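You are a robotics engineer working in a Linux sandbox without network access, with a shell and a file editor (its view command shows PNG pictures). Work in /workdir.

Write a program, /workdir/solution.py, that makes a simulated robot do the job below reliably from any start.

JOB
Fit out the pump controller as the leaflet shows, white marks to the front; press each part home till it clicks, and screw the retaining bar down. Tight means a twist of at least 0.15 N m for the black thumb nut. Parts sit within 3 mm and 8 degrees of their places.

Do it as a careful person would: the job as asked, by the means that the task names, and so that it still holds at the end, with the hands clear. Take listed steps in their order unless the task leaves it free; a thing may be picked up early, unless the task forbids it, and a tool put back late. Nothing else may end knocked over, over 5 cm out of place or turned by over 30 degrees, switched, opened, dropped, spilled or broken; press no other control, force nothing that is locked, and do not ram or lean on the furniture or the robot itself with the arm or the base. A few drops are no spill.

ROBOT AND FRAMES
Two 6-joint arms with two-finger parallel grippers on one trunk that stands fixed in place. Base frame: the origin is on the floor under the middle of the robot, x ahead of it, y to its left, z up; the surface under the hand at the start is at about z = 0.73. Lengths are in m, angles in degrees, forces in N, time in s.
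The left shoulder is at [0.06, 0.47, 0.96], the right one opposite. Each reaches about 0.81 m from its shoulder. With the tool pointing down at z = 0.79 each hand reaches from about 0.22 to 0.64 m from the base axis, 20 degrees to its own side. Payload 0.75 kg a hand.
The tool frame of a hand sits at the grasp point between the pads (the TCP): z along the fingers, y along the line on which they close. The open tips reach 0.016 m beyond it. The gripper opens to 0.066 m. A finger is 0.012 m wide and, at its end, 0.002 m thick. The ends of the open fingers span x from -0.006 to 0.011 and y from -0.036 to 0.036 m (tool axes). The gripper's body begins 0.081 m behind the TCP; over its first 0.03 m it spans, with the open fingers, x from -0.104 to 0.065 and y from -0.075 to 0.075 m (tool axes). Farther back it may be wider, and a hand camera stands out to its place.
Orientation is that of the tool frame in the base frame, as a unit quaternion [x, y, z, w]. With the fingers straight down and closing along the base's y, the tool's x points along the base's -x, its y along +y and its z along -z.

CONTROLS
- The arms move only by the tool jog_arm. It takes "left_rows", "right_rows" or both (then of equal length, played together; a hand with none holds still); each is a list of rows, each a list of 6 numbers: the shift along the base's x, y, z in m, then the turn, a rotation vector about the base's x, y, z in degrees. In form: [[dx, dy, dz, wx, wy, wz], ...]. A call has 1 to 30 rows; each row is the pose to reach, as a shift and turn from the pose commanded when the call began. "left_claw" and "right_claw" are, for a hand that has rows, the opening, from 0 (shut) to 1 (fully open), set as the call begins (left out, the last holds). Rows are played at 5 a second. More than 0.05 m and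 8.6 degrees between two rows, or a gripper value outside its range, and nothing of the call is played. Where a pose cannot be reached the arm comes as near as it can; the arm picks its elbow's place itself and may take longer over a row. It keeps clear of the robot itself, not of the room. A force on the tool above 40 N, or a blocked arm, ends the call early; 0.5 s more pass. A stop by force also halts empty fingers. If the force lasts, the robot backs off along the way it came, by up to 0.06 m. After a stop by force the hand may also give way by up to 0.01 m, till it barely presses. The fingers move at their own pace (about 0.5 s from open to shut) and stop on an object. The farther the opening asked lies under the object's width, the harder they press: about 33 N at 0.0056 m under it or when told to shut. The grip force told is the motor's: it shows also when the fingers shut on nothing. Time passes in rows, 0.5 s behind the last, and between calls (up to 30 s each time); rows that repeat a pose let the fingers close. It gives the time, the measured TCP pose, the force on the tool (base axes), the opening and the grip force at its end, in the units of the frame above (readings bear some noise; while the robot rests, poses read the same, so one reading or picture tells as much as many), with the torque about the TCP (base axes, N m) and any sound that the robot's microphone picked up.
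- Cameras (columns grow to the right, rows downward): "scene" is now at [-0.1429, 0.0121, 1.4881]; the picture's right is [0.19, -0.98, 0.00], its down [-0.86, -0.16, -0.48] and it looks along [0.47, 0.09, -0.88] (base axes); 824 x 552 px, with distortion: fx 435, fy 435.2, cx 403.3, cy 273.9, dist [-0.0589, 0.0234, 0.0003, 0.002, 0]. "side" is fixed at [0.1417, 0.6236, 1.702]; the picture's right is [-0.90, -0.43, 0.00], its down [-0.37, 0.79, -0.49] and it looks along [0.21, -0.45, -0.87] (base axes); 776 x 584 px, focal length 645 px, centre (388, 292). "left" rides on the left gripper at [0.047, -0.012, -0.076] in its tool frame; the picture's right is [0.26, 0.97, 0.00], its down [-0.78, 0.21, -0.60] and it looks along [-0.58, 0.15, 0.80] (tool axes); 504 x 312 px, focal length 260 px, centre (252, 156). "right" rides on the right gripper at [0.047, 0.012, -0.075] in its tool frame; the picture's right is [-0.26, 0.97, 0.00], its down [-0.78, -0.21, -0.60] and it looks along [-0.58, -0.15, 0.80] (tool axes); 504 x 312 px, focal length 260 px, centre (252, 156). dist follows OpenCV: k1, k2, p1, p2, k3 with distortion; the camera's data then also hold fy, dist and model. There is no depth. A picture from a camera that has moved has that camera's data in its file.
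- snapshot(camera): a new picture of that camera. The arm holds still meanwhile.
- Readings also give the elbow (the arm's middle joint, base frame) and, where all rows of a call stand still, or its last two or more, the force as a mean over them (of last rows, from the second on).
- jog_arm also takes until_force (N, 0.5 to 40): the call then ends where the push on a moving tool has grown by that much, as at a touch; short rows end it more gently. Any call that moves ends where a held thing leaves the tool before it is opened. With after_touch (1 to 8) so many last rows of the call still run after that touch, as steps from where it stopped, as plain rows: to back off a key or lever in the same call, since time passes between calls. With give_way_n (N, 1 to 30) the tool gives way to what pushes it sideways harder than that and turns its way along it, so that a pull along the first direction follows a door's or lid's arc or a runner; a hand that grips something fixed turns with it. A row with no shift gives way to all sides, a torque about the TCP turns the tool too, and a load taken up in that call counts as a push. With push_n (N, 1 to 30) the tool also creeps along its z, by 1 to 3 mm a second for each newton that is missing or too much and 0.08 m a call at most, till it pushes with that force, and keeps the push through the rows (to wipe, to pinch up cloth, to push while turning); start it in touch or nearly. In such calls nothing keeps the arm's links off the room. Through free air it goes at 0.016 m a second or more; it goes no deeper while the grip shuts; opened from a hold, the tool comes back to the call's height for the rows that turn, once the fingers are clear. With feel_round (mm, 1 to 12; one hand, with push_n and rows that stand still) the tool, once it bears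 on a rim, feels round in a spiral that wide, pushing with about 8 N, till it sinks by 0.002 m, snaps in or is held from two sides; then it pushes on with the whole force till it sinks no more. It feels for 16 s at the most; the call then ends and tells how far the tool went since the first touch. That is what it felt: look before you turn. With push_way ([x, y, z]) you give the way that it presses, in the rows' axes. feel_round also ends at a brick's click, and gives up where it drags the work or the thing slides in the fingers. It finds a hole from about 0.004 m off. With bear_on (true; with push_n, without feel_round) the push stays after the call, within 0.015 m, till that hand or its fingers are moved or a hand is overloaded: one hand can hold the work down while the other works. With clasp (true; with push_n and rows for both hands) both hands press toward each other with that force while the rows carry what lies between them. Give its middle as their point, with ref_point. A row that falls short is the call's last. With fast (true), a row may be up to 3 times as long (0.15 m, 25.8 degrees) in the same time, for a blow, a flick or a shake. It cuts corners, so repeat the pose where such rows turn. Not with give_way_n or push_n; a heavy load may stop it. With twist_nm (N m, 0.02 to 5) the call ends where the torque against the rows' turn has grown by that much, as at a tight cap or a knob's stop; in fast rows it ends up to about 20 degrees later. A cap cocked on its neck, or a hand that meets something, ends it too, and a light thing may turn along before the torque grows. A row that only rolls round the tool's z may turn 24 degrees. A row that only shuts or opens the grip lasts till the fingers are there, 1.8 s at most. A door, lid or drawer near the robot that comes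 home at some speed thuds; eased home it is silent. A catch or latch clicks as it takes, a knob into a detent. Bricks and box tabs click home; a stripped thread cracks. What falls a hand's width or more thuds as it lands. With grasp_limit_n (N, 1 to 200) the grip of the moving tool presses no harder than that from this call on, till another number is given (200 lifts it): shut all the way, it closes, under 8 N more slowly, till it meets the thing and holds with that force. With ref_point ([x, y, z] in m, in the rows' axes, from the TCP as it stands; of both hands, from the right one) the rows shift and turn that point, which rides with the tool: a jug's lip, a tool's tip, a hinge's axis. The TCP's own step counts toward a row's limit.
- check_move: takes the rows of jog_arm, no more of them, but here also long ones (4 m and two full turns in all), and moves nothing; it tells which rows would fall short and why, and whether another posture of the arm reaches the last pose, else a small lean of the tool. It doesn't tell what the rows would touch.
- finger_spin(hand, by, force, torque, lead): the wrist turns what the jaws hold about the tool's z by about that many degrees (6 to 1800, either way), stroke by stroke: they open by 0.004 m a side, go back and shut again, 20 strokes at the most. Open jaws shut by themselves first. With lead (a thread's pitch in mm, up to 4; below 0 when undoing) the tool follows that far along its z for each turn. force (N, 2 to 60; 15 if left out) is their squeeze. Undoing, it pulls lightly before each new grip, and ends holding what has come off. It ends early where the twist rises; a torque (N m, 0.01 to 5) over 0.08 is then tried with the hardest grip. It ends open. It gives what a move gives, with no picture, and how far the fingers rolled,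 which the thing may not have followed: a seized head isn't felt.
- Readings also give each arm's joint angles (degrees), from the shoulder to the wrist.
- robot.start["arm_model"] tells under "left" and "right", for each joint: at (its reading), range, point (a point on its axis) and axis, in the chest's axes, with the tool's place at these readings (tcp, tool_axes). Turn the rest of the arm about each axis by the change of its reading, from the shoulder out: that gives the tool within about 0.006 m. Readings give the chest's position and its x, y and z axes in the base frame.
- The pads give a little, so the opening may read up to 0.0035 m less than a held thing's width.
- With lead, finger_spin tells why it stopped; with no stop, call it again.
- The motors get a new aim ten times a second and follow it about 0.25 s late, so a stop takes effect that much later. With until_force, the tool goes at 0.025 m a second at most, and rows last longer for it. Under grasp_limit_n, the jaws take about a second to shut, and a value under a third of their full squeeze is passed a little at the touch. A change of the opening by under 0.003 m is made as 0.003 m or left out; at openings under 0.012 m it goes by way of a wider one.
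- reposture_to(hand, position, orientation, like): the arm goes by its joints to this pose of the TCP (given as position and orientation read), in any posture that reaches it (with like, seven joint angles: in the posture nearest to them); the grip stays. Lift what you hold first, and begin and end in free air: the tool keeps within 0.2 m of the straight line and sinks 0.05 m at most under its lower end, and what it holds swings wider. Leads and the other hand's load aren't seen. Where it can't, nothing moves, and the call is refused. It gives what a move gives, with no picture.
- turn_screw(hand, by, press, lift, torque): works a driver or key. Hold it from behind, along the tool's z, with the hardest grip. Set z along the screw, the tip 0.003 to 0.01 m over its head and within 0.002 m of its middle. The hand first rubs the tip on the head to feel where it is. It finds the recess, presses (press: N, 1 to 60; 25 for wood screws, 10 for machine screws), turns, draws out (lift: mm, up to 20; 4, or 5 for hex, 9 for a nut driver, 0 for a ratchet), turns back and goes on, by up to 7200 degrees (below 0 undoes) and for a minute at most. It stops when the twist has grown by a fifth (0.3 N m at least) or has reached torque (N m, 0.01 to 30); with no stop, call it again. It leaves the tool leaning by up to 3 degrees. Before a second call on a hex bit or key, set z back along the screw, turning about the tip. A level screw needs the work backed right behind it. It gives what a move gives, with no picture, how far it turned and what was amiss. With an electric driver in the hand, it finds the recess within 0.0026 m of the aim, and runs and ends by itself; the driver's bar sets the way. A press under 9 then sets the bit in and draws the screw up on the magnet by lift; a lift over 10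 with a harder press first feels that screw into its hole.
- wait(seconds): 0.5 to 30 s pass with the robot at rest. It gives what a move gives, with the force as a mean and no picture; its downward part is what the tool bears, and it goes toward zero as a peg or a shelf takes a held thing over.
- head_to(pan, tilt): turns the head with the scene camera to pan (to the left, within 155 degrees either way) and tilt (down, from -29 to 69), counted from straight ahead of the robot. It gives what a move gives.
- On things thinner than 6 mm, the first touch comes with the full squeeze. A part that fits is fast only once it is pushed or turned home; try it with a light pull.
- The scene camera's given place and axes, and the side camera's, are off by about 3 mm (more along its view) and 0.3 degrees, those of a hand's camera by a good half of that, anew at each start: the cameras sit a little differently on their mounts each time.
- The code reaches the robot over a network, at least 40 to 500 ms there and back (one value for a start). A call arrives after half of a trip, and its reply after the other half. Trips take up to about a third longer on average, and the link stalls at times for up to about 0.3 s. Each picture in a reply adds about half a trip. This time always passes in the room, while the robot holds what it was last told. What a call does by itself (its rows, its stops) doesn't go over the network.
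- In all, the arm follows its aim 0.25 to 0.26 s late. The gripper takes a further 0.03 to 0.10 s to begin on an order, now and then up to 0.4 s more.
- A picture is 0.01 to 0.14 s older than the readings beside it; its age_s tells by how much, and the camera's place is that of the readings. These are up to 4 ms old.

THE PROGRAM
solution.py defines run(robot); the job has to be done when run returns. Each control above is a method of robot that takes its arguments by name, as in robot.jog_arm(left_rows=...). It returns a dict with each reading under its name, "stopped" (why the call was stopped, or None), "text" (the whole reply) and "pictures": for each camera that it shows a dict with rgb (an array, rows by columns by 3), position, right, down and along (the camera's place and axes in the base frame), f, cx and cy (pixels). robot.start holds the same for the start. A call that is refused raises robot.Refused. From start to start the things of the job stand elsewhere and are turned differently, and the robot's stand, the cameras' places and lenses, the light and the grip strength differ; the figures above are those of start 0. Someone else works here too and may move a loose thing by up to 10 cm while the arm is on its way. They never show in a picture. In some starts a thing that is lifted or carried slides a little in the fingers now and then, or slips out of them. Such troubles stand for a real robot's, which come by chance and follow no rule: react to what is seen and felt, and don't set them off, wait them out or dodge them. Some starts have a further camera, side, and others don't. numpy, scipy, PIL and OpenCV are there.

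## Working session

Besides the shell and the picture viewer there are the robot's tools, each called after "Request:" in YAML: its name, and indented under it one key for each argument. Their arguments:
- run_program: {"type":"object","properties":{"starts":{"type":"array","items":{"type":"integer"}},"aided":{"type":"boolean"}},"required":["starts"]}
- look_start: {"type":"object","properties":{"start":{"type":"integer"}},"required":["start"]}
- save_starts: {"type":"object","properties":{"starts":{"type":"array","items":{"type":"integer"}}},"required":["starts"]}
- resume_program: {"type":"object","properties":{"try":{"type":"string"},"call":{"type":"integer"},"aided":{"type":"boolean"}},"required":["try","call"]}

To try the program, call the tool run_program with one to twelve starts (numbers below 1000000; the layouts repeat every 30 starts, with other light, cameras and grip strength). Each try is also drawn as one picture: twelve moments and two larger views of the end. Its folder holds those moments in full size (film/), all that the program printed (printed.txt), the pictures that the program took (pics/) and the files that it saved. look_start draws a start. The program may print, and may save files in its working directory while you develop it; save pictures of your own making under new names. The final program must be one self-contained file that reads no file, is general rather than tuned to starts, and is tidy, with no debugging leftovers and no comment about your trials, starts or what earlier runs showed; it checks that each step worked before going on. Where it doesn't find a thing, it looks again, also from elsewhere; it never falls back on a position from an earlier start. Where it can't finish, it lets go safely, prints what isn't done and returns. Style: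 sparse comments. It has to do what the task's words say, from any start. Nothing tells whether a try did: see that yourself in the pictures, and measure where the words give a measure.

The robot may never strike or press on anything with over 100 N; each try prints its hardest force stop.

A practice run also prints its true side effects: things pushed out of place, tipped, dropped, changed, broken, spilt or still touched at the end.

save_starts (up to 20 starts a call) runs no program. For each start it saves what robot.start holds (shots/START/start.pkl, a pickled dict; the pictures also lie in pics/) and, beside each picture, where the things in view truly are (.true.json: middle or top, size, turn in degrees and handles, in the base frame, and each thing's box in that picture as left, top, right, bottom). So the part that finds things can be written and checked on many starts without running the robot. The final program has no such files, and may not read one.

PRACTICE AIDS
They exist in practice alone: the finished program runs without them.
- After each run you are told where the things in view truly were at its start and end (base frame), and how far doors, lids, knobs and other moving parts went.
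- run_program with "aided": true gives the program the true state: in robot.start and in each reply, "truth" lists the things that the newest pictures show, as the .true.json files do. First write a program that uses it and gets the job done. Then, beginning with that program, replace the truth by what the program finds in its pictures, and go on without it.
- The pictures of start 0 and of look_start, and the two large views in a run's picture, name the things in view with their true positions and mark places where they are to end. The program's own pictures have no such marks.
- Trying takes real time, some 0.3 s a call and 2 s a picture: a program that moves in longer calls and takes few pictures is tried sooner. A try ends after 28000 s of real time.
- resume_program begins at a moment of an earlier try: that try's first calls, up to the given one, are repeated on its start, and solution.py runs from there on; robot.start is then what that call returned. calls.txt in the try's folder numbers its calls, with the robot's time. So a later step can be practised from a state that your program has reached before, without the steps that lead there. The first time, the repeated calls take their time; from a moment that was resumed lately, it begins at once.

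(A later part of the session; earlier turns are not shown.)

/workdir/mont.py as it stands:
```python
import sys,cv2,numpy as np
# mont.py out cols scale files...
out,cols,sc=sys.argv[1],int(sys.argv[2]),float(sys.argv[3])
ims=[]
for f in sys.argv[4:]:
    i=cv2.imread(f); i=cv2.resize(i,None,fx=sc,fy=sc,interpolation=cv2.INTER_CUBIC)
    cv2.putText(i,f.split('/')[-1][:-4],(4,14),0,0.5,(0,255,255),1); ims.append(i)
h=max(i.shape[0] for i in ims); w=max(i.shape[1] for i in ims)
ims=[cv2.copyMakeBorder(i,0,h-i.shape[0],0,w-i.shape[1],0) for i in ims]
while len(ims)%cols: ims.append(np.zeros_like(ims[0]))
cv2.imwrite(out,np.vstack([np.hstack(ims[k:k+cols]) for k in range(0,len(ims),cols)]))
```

View /workdir/v/a.png

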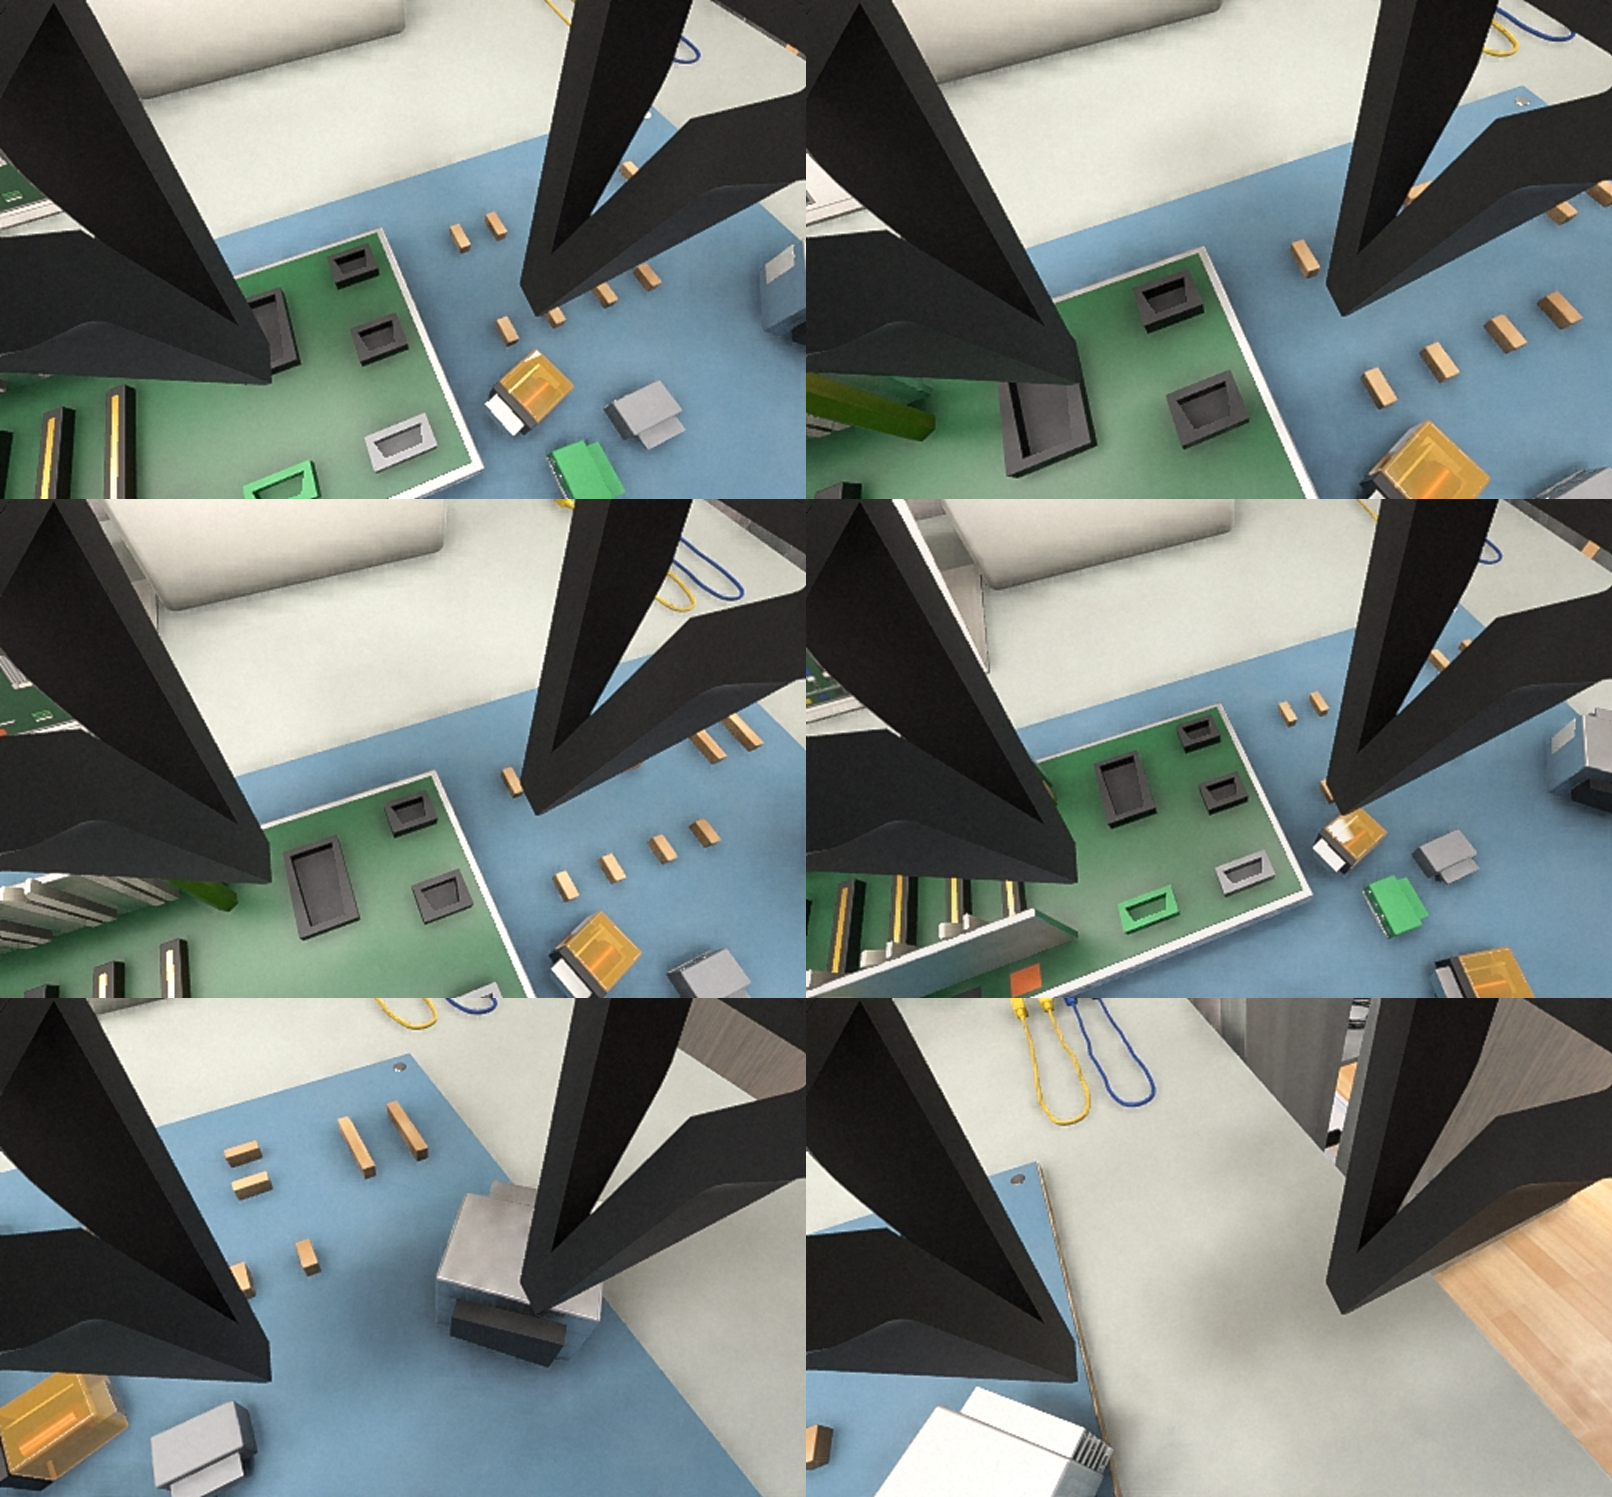

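View /workdir/v/b.png

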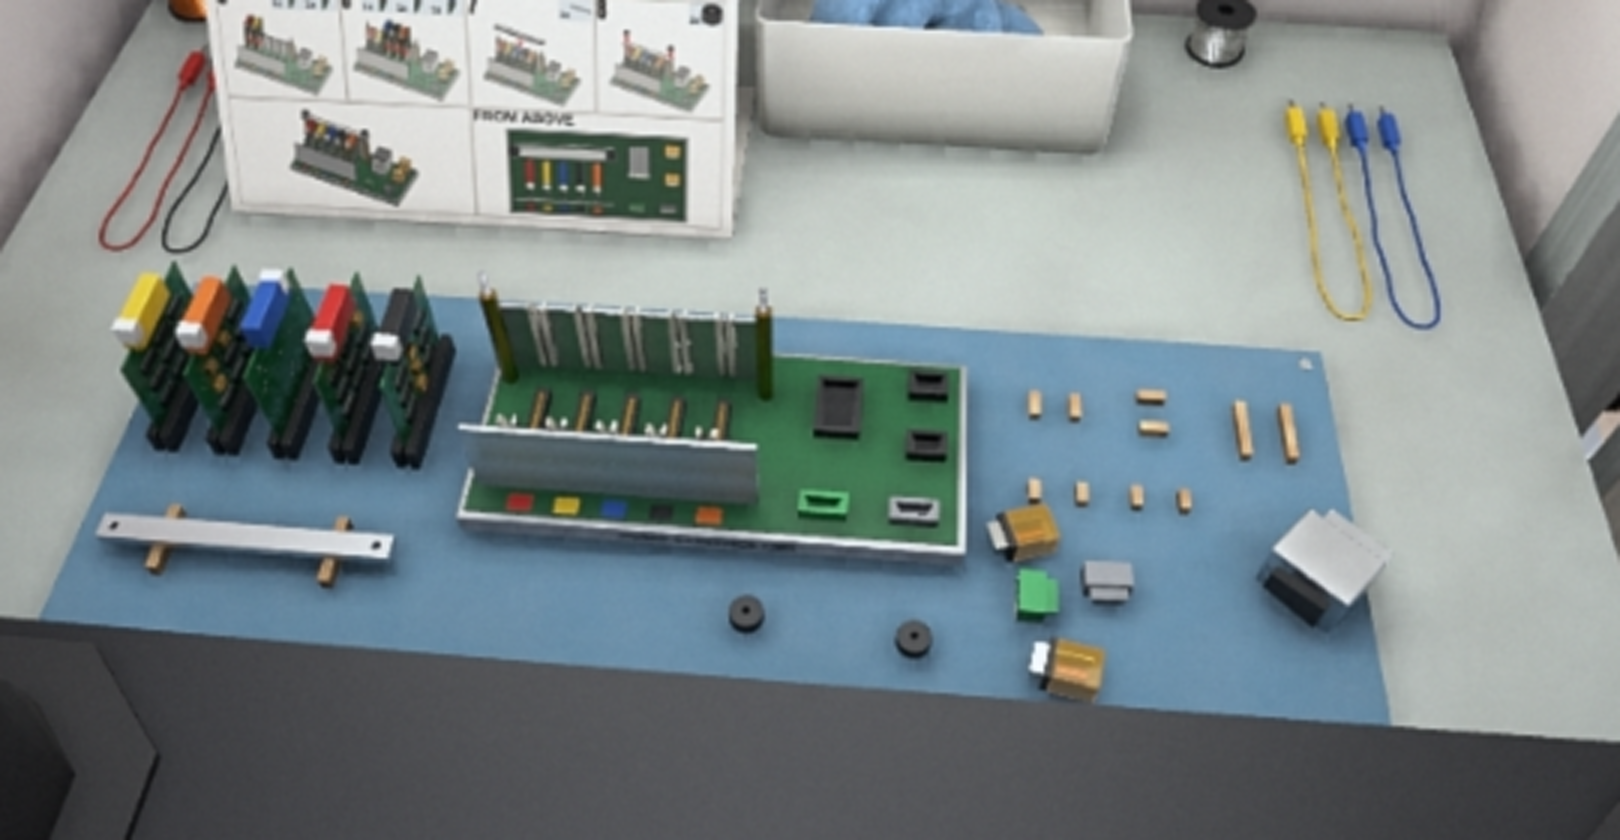

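```bash
cd /workdir; mkdir -p src; cat > src/kin.py <<'E'
import numpy as np
import cv2
from scipy.spatial.transform import Rotation

X, Y, Z = np.eye(3)
HANDS = ('left', 'right')


def rot(axis, deg):
    return Rotation.from_rotvec(np.multiply.outer(np.radians(deg), unit(axis))).as_matrix()


def unit(v):
    v = np.asarray(v, float)
    return v / np.linalg.norm(v, axis=-1, keepdims=True)


def pose(p=(0, 0, 0), R=np.eye(3)):
    p, R = np.asarray(p, float), np.asarray(R, float)
    T = np.zeros(np.broadcast_shapes(p.shape[:-1], R.shape[:-2]) + (4, 4))
    T[..., :3, :3], T[..., :3, 3], T[..., 3, 3] = R, p, 1
    return T


def inv(T):
    return np.linalg.inv(T)


def apply(T, pts):
    return np.asarray(pts) @ np.swapaxes(T[..., :3, :3], -1, -2) + T[..., None, :3, 3] if np.ndim(pts) > 1 \
        else T[..., :3, :3] @ np.asarray(pts, float) + T[..., :3, 3]


def shifted(T, d):
    return pose(T[..., :3, 3] + d, T[..., :3, :3])


def turn_between(A, B):
    return Rotation.from_matrix(B[:3, :3] @ A[:3, :3].T).as_rotvec()


def gap_between(A, B):
    return np.linalg.norm(B[:3, 3] - A[:3, 3]), np.degrees(np.linalg.norm(turn_between(A, B)))


DOWN = np.diag([-1., 1, -1])
SHOULDER = {'left': np.array([.06, .47, .96]), 'right': np.array([.06, -.47, .96])}
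UPPER, FORE, HAND, CRANK = .3059, .3, .2, np.radians(11.31)
SIGN = {'left': np.array([-1, 1, 1, -1, 1, -1]), 'right': np.ones(6)}
FLANGE = np.array([[0., 0, 1], [0, 1, 0], [-1, 0, 0]])


def chain(hand, q):
    """Joint points, joint axes and tool pose for six angles in radians."""
    d = np.degrees(q)
    R1 = rot(Z, d[0])
    elbow = SHOULDER[hand] + R1 @ rot(Y, d[1] + np.degrees(CRANK)) @ Z * UPPER
    R3 = R1 @ rot(Y, d[1] + d[2] - 90)
    wrist = elbow + R3[:, 0] * FORE
    R5 = R3 @ rot(X, d[3]) @ rot(Y, d[4])
    points = np.array([SHOULDER[hand], SHOULDER[hand], elbow, wrist, wrist, wrist])
    axes = np.array([Z, R1[:, 1], R1[:, 1], R3[:, 0], R5[:, 1], R5[:, 0]])
    return points, axes, pose(wrist + R5[:, 0] * HAND, R5 @ rot(X, d[5]) @ FLANGE)


def solve(hand, T, flip=False):
    """Joint angles and shoulder-to-wrist distance for (a stack of) tool poses."""
    w = T[..., :3, 3] - HAND * T[..., :3, 2] - SHOULDER[hand]
    reach = np.linalg.norm(w, axis=-1)
    yaw = np.arctan2(w[..., 1], w[..., 0])
    bend = np.arccos(np.clip((reach ** 2 - UPPER ** 2 - FORE ** 2) / (2 * UPPER * FORE), -1, 1))
    lean = np.arctan2(np.hypot(w[..., 0], w[..., 1]), w[..., 2]) - np.arctan2(FORE * np.sin(bend), UPPER + FORE * np.cos(bend))
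    M = np.swapaxes(rot(Z, np.degrees(yaw)) @ rot(Y, np.degrees(lean + bend) - 90), -1, -2) @ T[..., :3, :3] @ FLANGE.T
    s = -1 if flip else 1
    q = [yaw, lean - CRANK, bend + CRANK, np.arctan2(s * M[..., 1, 0], -s * M[..., 2, 0]),
         s * np.arccos(np.clip(M[..., 0, 0], -1, 1)), np.arctan2(s * M[..., 0, 1], s * M[..., 0, 2])]
    return np.stack(q, -1), reach
E
cat > t_kin.py <<'E'
import sys; sys.path.insert(0,'src')
from kin import *
import pickle
for s in range(0,30,6):
    d=pickle.load(open(f'shots/{s}/start.pkl','rb'))
    for h in HANDS:
        q=np.radians(np.delete(d['arm_model'][h]['at'],2))*SIGN[h]
        T=pose(d[h+'_position'],Rotation.from_quat(d[h+'_orientation']).as_matrix())
        F=chain(h,q)[2]
        p=d['pictures'][h]
        C=pose(p['position'],np.array([p['right'],p['down'],p['along']]).T)
        print(h,np.round((T[:3,3]-F[:3,3])*1000,2),np.round(gap_between(T,F)[1],2),np.round(np.degrees(solve(h,T)[0]-q),2), np.round((inv(F)@C)[:3].T.ravel(),4))
E
python3 t_kin.py
```

```text
left [-0.27  0.15  0.09] 0.11 [-0.06 -0.06  0.04  0.1   0.02 -0.13] [ 2.576e-01  9.662e-01  5.000e-04 -7.741e-01  2.066e-01 -5.984e-01
 -5.782e-01  1.539e-01  8.012e-01  4.740e-02 -1.200e-02 -7.610e-02]
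right [-0.   -0.06  0.61] 0.09 [ 0.02 -0.01 -0.1  -0.06  0.11  0.07] [-2.558e-01  9.668e-01 -7.000e-04 -7.742e-01 -2.053e-01 -5.987e-01
 -5.789e-01 -1.527e-01  8.010e-01  4.790e-02  1.210e-02 -7.590e-02]
left [-0.27  0.21  0.34] 0.03 [-0.01 -0.06  0.02 -0.02  0.04 -0.03] [ 2.558e-01  9.667e-01 -1.000e-04 -7.762e-01  2.053e-01 -5.962e-01
 -5.763e-01  1.526e-01  8.029e-01  4.760e-02 -1.200e-02 -7.620e-02]
right [-0.14 -0.42  0.51] 0.13 [ 0.03 -0.11  0.06 -0.12  0.03  0.11] [-2.572e-01  9.664e-01  1.000e-04 -7.760e-01 -2.065e-01 -5.961e-01
 -5.760e-01 -1.534e-01  8.029e-01  4.790e-02  1.160e-02 -7.600e-02]
left [-0.17  0.28  0.49] 0.07 [-0.02 -0.08  0.01  0.06  0.04  0.01] [ 0.2561  0.9666  0.001  -0.7758  0.2062 -0.5963 -0.5767  0.152   0.8027
  0.0474 -0.0126 -0.0763]
right [-0.18 -0.48  0.36] 0.16 [ 0.01 -0.2   0.22 -0.06 -0.16  0.06] [-2.572e-01  9.663e-01  8.000e-04 -7.756e-01 -2.059e-01 -5.967e-01
 -5.765e-01 -1.541e-01  8.024e-01  4.690e-02  1.200e-02 -7.560e-02]
left [-0.33  0.4   0.25] 0.1 [ 0.03 -0.14  0.14 -0.04 -0.06 -0.03] [ 0.258   0.9662 -0.0012 -0.7752  0.2063 -0.597  -0.5766  0.1549  0.8022
  0.048  -0.0124 -0.0764]
right [-0.25 -0.25  0.43] 0.09 [ 0.03 -0.14  0.15 -0.07 -0.08  0.04] [-2.557e-01  9.668e-01 -8.000e-04 -7.756e-01 -2.057e-01 -5.967e-01
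 -5.771e-01 -1.520e-01  8.025e-01  4.720e-02  1.170e-02 -7.590e-02]
left [-0.28  0.12  0.26] 0.13 [ 0.02 -0.1   0.08 -0.06 -0.04 -0.08] [ 0.2571  0.9664 -0.0014 -0.7754  0.2055 -0.5972 -0.5769  0.1547  0.8021
  0.0473 -0.0124 -0.0762]
right [-0.45 -0.33  0.59] 0.07 [ 0.04 -0.11  0.08 -0.06  0.06  0.07] [-0.2565  0.9665 -0.0016 -0.7757 -0.2068 -0.5963 -0.5767 -0.1518  0.8027
  0.047   0.0126 -0.0759]
```

```bash
cd /workdir; cat > explore_lib.py <<'E'
import pickle, time
LIM = np.radians([[-170,170],[-100,66],[20,172],[-170,170],[-100,120],[-170,170]])
def feasible(h,T,flip=False):
    q,r=solve(h,T,flip)
    return (r<0.598)&np.all((q>LIM[:,0])&(q<LIM[:,1]),-1)
def grid(x,y,z,s):
    return np.stack(np.meshgrid(*[np.linspace(a,b,max(2,int((b-a)/s)+1)) for a,b in (x,y,z)]),-1).reshape(-1,3)
GP=np.vstack([grid((-.01,.012),(-.045,.045),(-.02,.016),.01),grid((-.025,.025),(-.06,.06),(-.08,-.02),.015),grid((-.04,.04),(-.075,.075),(-.2,-.08),.02),grid((-.104,.065),(-.025,.025),(-.13,-.07),.02)])
def boxes(c):
    B=[((-.5,-1,-.1),(.5,1,.025)),((-.065,-.04,0),(.07,.18,.135)),((-.03,.21,0),(.08,.41,.108)),((.21,0,0),(.5,.45,.26)),((.21,-.3,0),(.5,0,.12)),((-.2,-.48,0),(.2,-.35,.06))]
    B=np.array(B)+[c[0],c[1],.74]
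    return np.concatenate([B,[((-1,-1,0),(.2,1,.85))]])
def clear(T,B):
    P=apply(T,GP)[:,None]
    return np.linalg.norm(np.maximum(np.maximum(B[:,0]-P,P-B[:,1]),0),axis=-1).min()
def tool(az,tilt,roll):
    return rot(Z,az)@rot(Y,-tilt)@DOWN@rot(Z,roll)
class Bot:
    def __init__(s,robot):
        s.r=robot; s.last=robot.start; s.pics=[]; s.gap={h:1 for h in HANDS}
        s.cam={}
        for h in HANDS:
            p=robot.start['pictures'][h]
            s.cam[h]=inv(s.T(h))@pose(p['position'],np.array([p['right'],p['down'],p['along']]).T)
    def T(s,h): return pose(s.last[h+'_position'],Rotation.from_quat(s.last[h+'_orientation']).as_matrix())
    def q(s,h): return np.radians(np.delete(s.last[h+'_joint angles'],2))*SIGN[h]
    def follow(s,h,Ts,claw=None,**kw):
        T0=s.T(h)
        while len(Ts):
            rows=[[float(v) for v in np.r_[T[:3,3]-T0[:3,3],np.degrees(turn_between(T0,T))]] for T in Ts[:18]]
            a={h+'_rows':rows}
            if claw is not None: a[h+'_claw']=claw
            s.last=s.r.jog_arm(**a,**kw)
            if s.last['stopped']: print('stopped',s.last['stopped']); break
            T0=Ts[:18][-1]; Ts=Ts[18:]
        return s.last
    def line(s,h,T,step=.03,**kw):
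        A=s.T(h); d,a=gap_between(A,T); n=int(max(d/step,a/7))+1; w=turn_between(A,T)
        return s.follow(h,[pose(A[:3,3]+(T[:3,3]-A[:3,3])*t,Rotation.from_rotvec(w*t).as_matrix()@A[:3,:3]) for t in np.arange(1,n+1)/n],**kw)
    def jpath(s,h,q0,q1):
        n=int(np.abs(q1-q0).sum()/np.radians(7))+2
        P=[chain(h,q0+(q1-q0)*t)[2] for t in np.arange(1,n+1)/n]
        return P
    def snap(s,c,tag=''):
        r=s.r.snapshot(camera=c)
        p=dict(r['pictures'][c]); p['cam']=c; p['tag']=tag
        p['read']={k:v for k,v in s.last.items() if k not in('pictures','text','truth')}
        p['truth']=r.get('truth')
        s.pics.append(p); return p
    def save(s): pickle.dump(s.pics,open('pics.pkl','wb'))
E
cat src/kin.py explore_lib.py > solution.py; cat >> solution.py <<'E'

def run(robot):
    t0=time.time()
    b=Bot(robot); rng=np.random.default_rng(1)
    c=[t for t in robot.start['truth'] if t['name']=='controller frame'][0]['centre']; B=boxes(c)
    park={'left':pose([.25,.6,1.08],DOWN),'right':pose([.25,-.6,1.08],DOWN)}
    for h in HANDS: b.line(h,park[h])
    b.last=robot.head_to(pan=float(np.degrees(np.arctan2(c[1],c[0]+.15))),tilt=55); b.snap('scene')
    tg={'right':[(-.05,-.085,.015),(-.05,-.145,.015),(0,-.145,.015),(.055,-.145,.015),(.03,-.085,.015),(.05,-.03,.12),(0,0,.02),(-.02,-.25,0),(.05,-.3,0),(.05,-.38,0)],
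        'left':[(0,.13,.02),(0,.07,.02),(0,0,.02),(.05,.15,.12),(.05,.07,.09),(-.05,.1,.06),(-.05,.02,.06),(.02,.25,.08),(.02,.33,.08),(.02,.4,.08),(-.105,.22,.02),(-.105,.4,.02)]}
    for h in HANDS:
        for t in tg[h]:
            n=0
            for k in range(3000):
                R=tool(rng.uniform(-120,120),rng.uniform(0,55),rng.uniform(-180,180))
                C=R@b.cam[h][:3,:3]
                if C[2,2]>-.45: continue
                p=np.array([c[0],c[1],.74])+t-C@unit([0,-.2,1])*rng.uniform(.14,.21)
                T=pose(p,C)@inv(b.cam[h])
                if not feasible(h,T) or clear(T,B)<.02: continue
                q=solve(h,T)[0]
                if q[4]<.35: continue
                ok=False
                for up in (0,.05,.1):
                    U0,U1=shifted(b.T(h),Z*up),shifted(T,Z*up)
                    if not (feasible(h,U0) and feasible(h,U1)): continue
                    P=b.jpath(h,solve(h,U0)[0],solve(h,U1)[0])
                    if min(clear(x,B) for x in P)>.015: ok=True; break
                if not ok: continue
                if up: b.line(h,U0)
                b.follow(h,P); b.line(h,T)
                print(h,t,np.round(gap_between(b.T(h),T),4),np.round(np.degrees(b.q(h)-q),1),round(time.time()-t0,1))
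                b.snap(h,str(t)); n+=1
                if n==3: break
        U0=shifted(b.T(h),Z*.08); b.line(h,U0); b.follow(h,b.jpath(h,b.q(h),solve(h,park[h])[0]))
    b.save()
E
```

```text
(no output)
```

Request:
run_program:
  starts: [9]
  aided: true

```text
start 9: the program ran to its end; ended at 538 s after 232 calls; force stops 2, the hardest at 40 N; side effects: none; picture: runs/004_start9/film.png
truly, at the start (base frame, m): retaining bar middle [0.287, 0.31, 0.756], turned -90.0 degrees; red plug-in card middle [0.417, 0.264, 0.793], turned -90.0 degrees; yellow plug-in card middle [0.417, 0.399, 0.793], turned -90.0 degrees; blue plug-in card middle [0.417, 0.311, 0.793], turned 90.0 degrees; black plug-in card middle [0.417, 0.219, 0.793], turned -90.0 degrees; orange plug-in card middle [0.417, 0.354, 0.793], turned -90.0 degrees; supply module middle [0.551, -0.354, 0.755], turned 0.0 degrees; amber relay middle [0.418, -0.231, 0.75], turned 46.0 degrees; amber relay middle [0.45, -0.342, 0.75], turned 163.0 degrees; green terminal plug middle [0.259, -0.165, 0.748], turned -62.0 degrees; grey terminal plug middle [0.278, -0.094, 0.748], turned 84.0 degrees; black thumb nut middle [0.243, -0.056, 0.747], turned 83.0 degrees; black thumb nut middle [0.275, -0.227, 0.747], turned -179.0 degrees; controller frame middle [0.392, 0.0, 0.807], turned -90.0 degrees; controller kit board middle [0.362, 0.0, 0.745], turned -90.0 degrees; controller leaflet middle [0.707, 0.228, 0.863], turned -90.0 degrees
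truly, at the end (base frame, m): retaining bar middle [0.287, 0.31, 0.756], turned -90.0 degrees; red plug-in card middle [0.417, 0.264, 0.793], turned -90.0 degrees; yellow plug-in card middle [0.417, 0.399, 0.793], turned -90.0 degrees; blue plug-in card middle [0.417, 0.311, 0.793], turned 90.0 degrees; black plug-in card middle [0.417, 0.219, 0.793], turned -90.0 degrees; orange plug-in card middle [0.417, 0.354, 0.793], turned -90.0 degrees; supply module middle [0.551, -0.354, 0.755], turned 0.0 degrees; amber relay middle [0.418, -0.231, 0.75], turned 46.0 degrees; amber relay middle [0.45, -0.342, 0.75], turned 163.0 degrees; green terminal plug middle [0.259, -0.165, 0.748], turned -62.0 degrees; grey terminal plug middle [0.278, -0.094, 0.748], turned 84.0 degrees; black thumb nut middle [0.243, -0.056, 0.747], turned 83.0 degrees; black thumb nut middle [0.275, -0.227, 0.747], turned -179.0 degrees
 -0.2] 166.7
left (-0.105, 0.4, 0.02) [0.0007 0.2606] [ 0.2  0.1 -0.1 -0.  -0.1  0. ] 169.7
left (-0.105, 0.4, 0.02) [0.0013 0.2073] [-0.   0.6 -0.2  0.3 -0.2 -0.2] 175.7
stopped stopped in row 3 (left hand): the force on the tool passed its limit at 40 N (the readings are from after the stop); the commanded pose is now the measured one
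right (-0.05, -0.085, 0.015) [0.0019 0.1521] [ 0.2  0.1  0.2 -0.  -0.2  0. ] 188.0
right (-0.05, -0.085, 0.015) [0.0023 0.8632] [-0.   0.3 -0.4 -0.2 -0.6  0.8] 196.3
right (-0.05, -0.085, 0.015) [0.0073 0.5656] [ 0.2 -0.1 -1.2 -0.3  1.  -0.1] 206.1
right (-0.05, -0.145, 0.015) [0.0012 0.3601] [-0.2  0.1 -0.1  0.2 -0.2 -0.2] 209.6
right (-0.05, -0.145, 0.015) [0.0007 0.3616] [ 0.   0.2 -0.1  0.3  0.1 -0.4] 212.9
right (-0.05, -0.145, 0.015) [0.0017 0.1953] [ 0.2  0.2 -0.4 -0.5  0.2  0.7] 217.6
right (0, -0.145, 0.015) [0.0019 0.5329] [-0.2  0.6 -0.3  0.1  0.2  0.1] 222.7
right (0, -0.145, 0.015) [0.0041 0.7457] [ 0.4  0.1 -0.6 -0.7  0.3  0.9] 227.7
right (0, -0.145, 0.015) [0.0048 0.8004] [ 0.2  0.8 -0.4 -0.3  0.3  0.2] 233.4
right (0.055, -0.145, 0.015) [0.0005 0.0782] [-0.   0.1 -0.1  0.1  0.1 -0.1] 242.2
right (0.055, -0.145, 0.015) [0.0013 0.4725] [ 0.1 -0.1 -0.2 -0.3 -0.2  0.2] 245.2
right (0.055, -0.145, 0.015) [0.0011 0.3742] [ 0.1 -0.  -0.1 -0.3  0.1  0.1] 248.7
right (0.03, -0.085, 0.015) [0.0034 0.1725] [ 0.1  0.6 -1.1 -0.3  0.3  0.7] 256.2
right (0.03, -0.085, 0.015) [0.0004 0.3267] [ 0.1  0.1 -0.  -0.4 -0.1  0.1] 265.2
right (0.03, -0.085, 0.015) [0.0018 0.3789] [ 0.2  0.3 -0.6 -0.1  0.8  0.1] 270.5
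right (0.05, -0.03, 0.12) [0.0088 1.4884] [-0.   1.2 -0.4 -0.   0.3  0.6] 279.1
right (0.05, -0.03, 0.12) [0.0064 0.9678] [-0.   0.  -0.9 -0.   0.  -0.7] 285.8
right (0.05, -0.03, 0.12) [0.0128 1.7469] [-0.   2.  -1.2 -0.1  0.7 -0.6] 293.2
right (-0.02, -0.25, 0) [0.0029 0.7626] [-0.2 -0.4  0.   0.3  0.1  0.4] 304.7
right (-0.02, -0.25, 0) [0.0013 0.2962] [ 0.   0.   0.3  0.4 -0.3 -0.4] 308.2
right (-0.02, -0.25, 0) [0.0029 0.7699] [-0.2  0.5 -0.2 -0.2  0.4 -0.4] 315.9
right (0.05, -0.3, 0) [0.0005 0.2248] [ 0.   0.2 -0.2 -0.1  0.2  0.2] 319.4
right (0.05, -0.3, 0) [0.0019 0.4228] [-0.3  0.1  0.   0.2  0.1 -0.6] 324.2
right (0.05, -0.3, 0) [0.0092 1.3295] [ 0.2 -1.6  0.3 -0.1  0.1  0. ] 331.4
right (0.05, -0.38, 0) [0.007 0.809] [-0.1 -0.1 -1.   0.7  0.5 -0.1] 342.4
right (0.05, -0.38, 0) [0.0013 0.2509] [-0.1  0.2 -0.1 -0.2  0.  -0.1] 345.2
right (0.05, -0.38, 0) [0.0009 0.3878] [-0.   0.1  0.  -0.1  0.  -0.3] 351.6
```

```bash
ls /workdir/runs/*9
```

```text
calls.txt
film
film.png
pics
pics.pkl
printed.txt
solution.py
```

```bash
cd /workdir; head -42 runs/004_start9/printed.txt | cut -c1-200; cat > views.py <<'E'
import sys,pickle,cv2,numpy as np
# views.py pkl out cols scale idx...
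P=pickle.load(open(sys.argv[1],'rb')); out,cols,sc=sys.argv[2],int(sys.argv[3]),float(sys.argv[4])
ims=[]
for k in sys.argv[5:]:
    p=P[int(k)]; i=p['rgb'][...,::-1]
    if p['cam'] in('left','right'): i=i[::-1,::-1]
    i=cv2.resize(i,None,fx=sc,fy=sc,interpolation=cv2.INTER_CUBIC).copy()
    cv2.putText(i,k+' '+p['cam']+' '+str(p.get('tag',''))[:40],(4,14),0,0.45,(0,255,255),1); ims.append(i)
h=max(i.shape[0] for i in ims); w=max(i.shape[1] for i in ims)
ims=[cv2.copyMakeBorder(i,0,h-i.shape[0],0,w-i.shape[1],0) for i in ims]
while len(ims)%cols: ims.append(np.zeros_like(ims[0]))
cv2.imwrite(out,np.vstack([np.hstack(ims[k:k+cols]) for k in range(0,len(ims),cols)]))
E
python3 views.py runs/004_start9/pics.pkl v/a.png 4 0.9 $(seq 1 20)
```

```text
stopped stopped in row 17 (left hand): the force on the tool passed its limit at 40 N (the readings are from after the stop); the commanded pose is now the measured one
left (0.05, 0.15, 0.12) [0.0015 0.4082] [ 0.3  0.3 -0.4 -0.2  0.1  0.4] 23.9
left (0.05, 0.15, 0.12) [0.0007 0.3795] [ 0.1  0.1  0.1 -0.2 -0.3 -0.1] 28.6
left (0.05, 0.15, 0.12) [0.0043 0.8239] [-0.4  1.3 -1.5  0.6  0.8 -0. ] 35.0
left (0.05, 0.07, 0.09) [0.0005 0.2972] [ 0.   0.2 -0.2 -0.1  0.1 -0.2] 45.9
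left (0.05, 0.07, 0.09) [0.0024 0.2994] [ 0.   0.  -0.4 -0.   0.2  0.2] 54.4
left (0.05, 0.07, 0.09) [0.0052 0.7967] [ 0.   1.1 -1.   0.2  0.4 -0.6] 60.7
left (-0.05, 0.1, 0.06) [0.0088 1.4762] [-0.6 -1.4  0.7  0.5 -0.6  0.1] 72.2
left (-0.05, 0.1, 0.06) [0.0019 0.6835] [ 0.3 -0.1  0.1 -0.3  0.3  0. ] 76.8
left (-0.05, 0.1, 0.06) [0.0061 0.6109] [-0.5  0.  -0.9  0.2  0.3 -0.4] 80.9
left (-0.05, 0.02, 0.06) [0.0015 0.3528] [ 0.1  0.3 -0.3  0.  -0.  -0.2] 86.5
left (-0.05, 0.02, 0.06) [0.0013 0.4391] [ 0.1  0.5 -0.6 -0.3  0.4  0.1] 90.6
left (-0.05, 0.02, 0.06) [0.0077 0.9641] [-0.2 -0.8 -0.1  0.2 -0.   0. ] 95.0
left (0.02, 0.25, 0.08) [0.0044 0.7183] [-0.2 -0.3  0.2 -0.3  0.4  0.3] 102.4
left (0.02, 0.25, 0.08) [0.0017 0.3727] [-0.1  0.1 -0.1 -0.2 -0.2  0.2] 107.2
left (0.02, 0.25, 0.08) [0.0022 0.305 ] [-0.   0.7 -1.  -0.   0.4  0.3] 113.6
left (0.02, 0.33, 0.08) [0.0019 0.5476] [ 0.2 -0.   0.1 -0.7 -0.4  0.6] 125.6
left (0.02, 0.33, 0.08) [0.001  0.1604] [ 0.1  0.   0.1 -0.1 -0.   0.4] 130.7
left (0.02, 0.33, 0.08) [0.0019 0.8731] [-0.5  0.7 -0.9  0.7  0.7 -0.7] 134.1
left (0.02, 0.4, 0.08) [0.0007 0.6004] [ 0.3  0.2 -0.2 -0.4  0.4  0.1] 140.2
left (0.02, 0.4, 0.08) [0.0018 0.3296] [ 0.2 -0.2 -0.   0.   0.1  0.5] 143.8
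left (0.02, 0.4, 0.08) [0.0019 0.3172] [ 0.   0.5 -0.7  0.3  0.3  0.1] 149.3
left (-0.105, 0.22, 0.02) [0.0069 0.4339] [-0.5 -1.  -0.2  0.3  0.9 -0.6] 155.5
left (-0.105, 0.22, 0.02) [0.0026 0.3317] [ 0.2  0.4 -0.  -0.1 -0.1  0.4] 159.2
left (-0.105, 0.22, 0.02) [0.0039 0.8536] [-0.1  0.  -0.3  0.5 -0.4 -0.1] 162.9
left (-0.105, 0.4, 0.02) [0.0009 0.2838] [-0.2 -0.2  0.1  0.3 -0.1 -0.2] 166.7
left (-0.105, 0.4, 0.02) [0.0007 0.2606] [ 0.2  0.1 -0.1 -0.  -0.1  0. ] 169.7
left (-0.105, 0.4, 0.02) [0.0013 0.2073] [-0.   0.6 -0.2  0.3 -0.2 -0.2] 175.7
stopped stopped in row 3 (left hand): the force on the tool passed its limit at 40 N (the readings are from after the stop); the commanded pose is now the measured one
right (-0.05, -0.085, 0.015) [0.0019 0.1521] [ 0.2  0.1  0.2 -0.  -0.2  0. ] 188.0
right (-0.05, -0.085, 0.015) [0.0023 0.8632] [-0.   0.3 -0.4 -0.2 -0.6  0.8] 196.3
right (-0.05, -0.085, 0.015) [0.0073 0.5656] [ 0.2 -0.1 -1.2 -0.3  1.  -0.1] 206.1
right (-0.05, -0.145, 0.015) [0.0012 0.3601] [-0.2  0.1 -0.1  0.2 -0.2 -0.2] 209.6
right (-0.05, -0.145, 0.015) [0.0007 0.3616] [ 0.   0.2 -0.1  0.3  0.1 -0.4] 212.9
right (-0.05, -0.145, 0.015) [0.0017 0.1953] [ 0.2  0.2 -0.4 -0.5  0.2  0.7] 217.6
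right (0, -0.145, 0.015) [0.0019 0.5329] [-0.2  0.6 -0.3  0.1  0.2  0.1] 222.7
right (0, -0.145, 0.015) [0.0041 0.7457] [ 0.4  0.1 -0.6 -0.7  0.3  0.9] 227.7
right (0, -0.145, 0.015) [0.0048 0.8004] [ 0.2  0.8 -0.4 -0.3  0.3  0.2] 233.4
right (0.055, -0.145, 0.015) [0.0005 0.0782] [-0.   0.1 -0.1  0.1  0.1 -0.1] 242.2
right (0.055, -0.145, 0.015) [0.0013 0.4725] [ 0.1 -0.1 -0.2 -0.3 -0.2  0.2] 245.2
right (0.055, -0.145, 0.015) [0.0011 0.3742] [ 0.1 -0.  -0.1 -0.3  0.1  0.1] 248.7
right (0.03, -0.085, 0.015) [0.0034 0.1725] [ 0.1  0.6 -1.1 -0.3  0.3  0.7] 256.2
```

View /workdir/v/a.png

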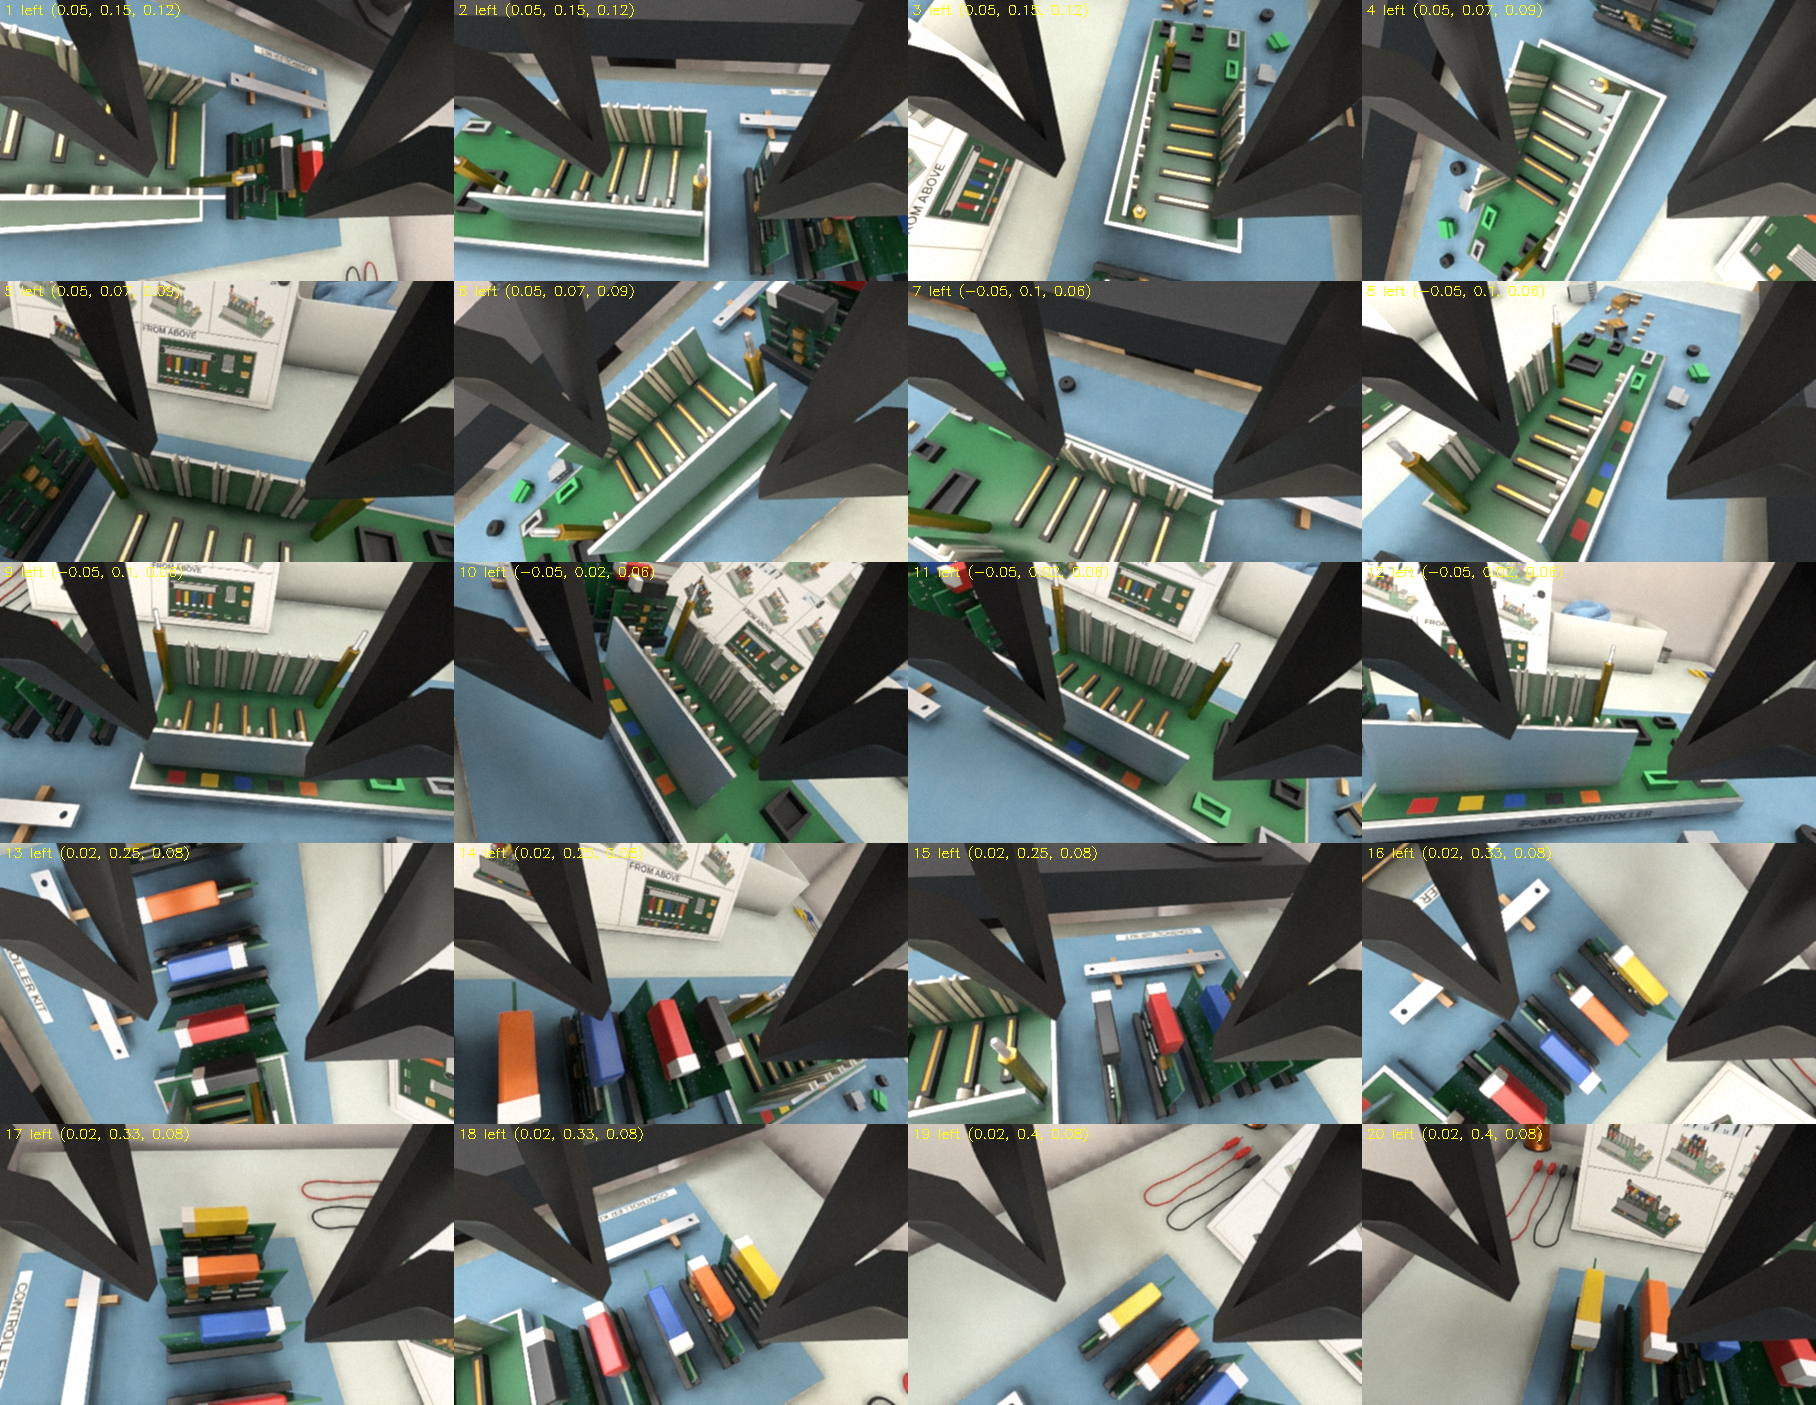

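```bash
cd /workdir; python3 views.py runs/004_start9/pics.pkl v/a.png 4 0.9 $(seq 28 47); python3 mont.py v/b.png 2 1 runs/004_start9/pics/*_scene.png shots/9/pics/000_side.png; ls runs/004_start9/film
```

```text
00_0s.png
01_26s.png
02_55s.png
03_79s.png
04_105s.png
05_133s.png
06_181s.png
07_232s.png
08_290s.png
09_363s.png
10_449s.png
11_538s.png
```

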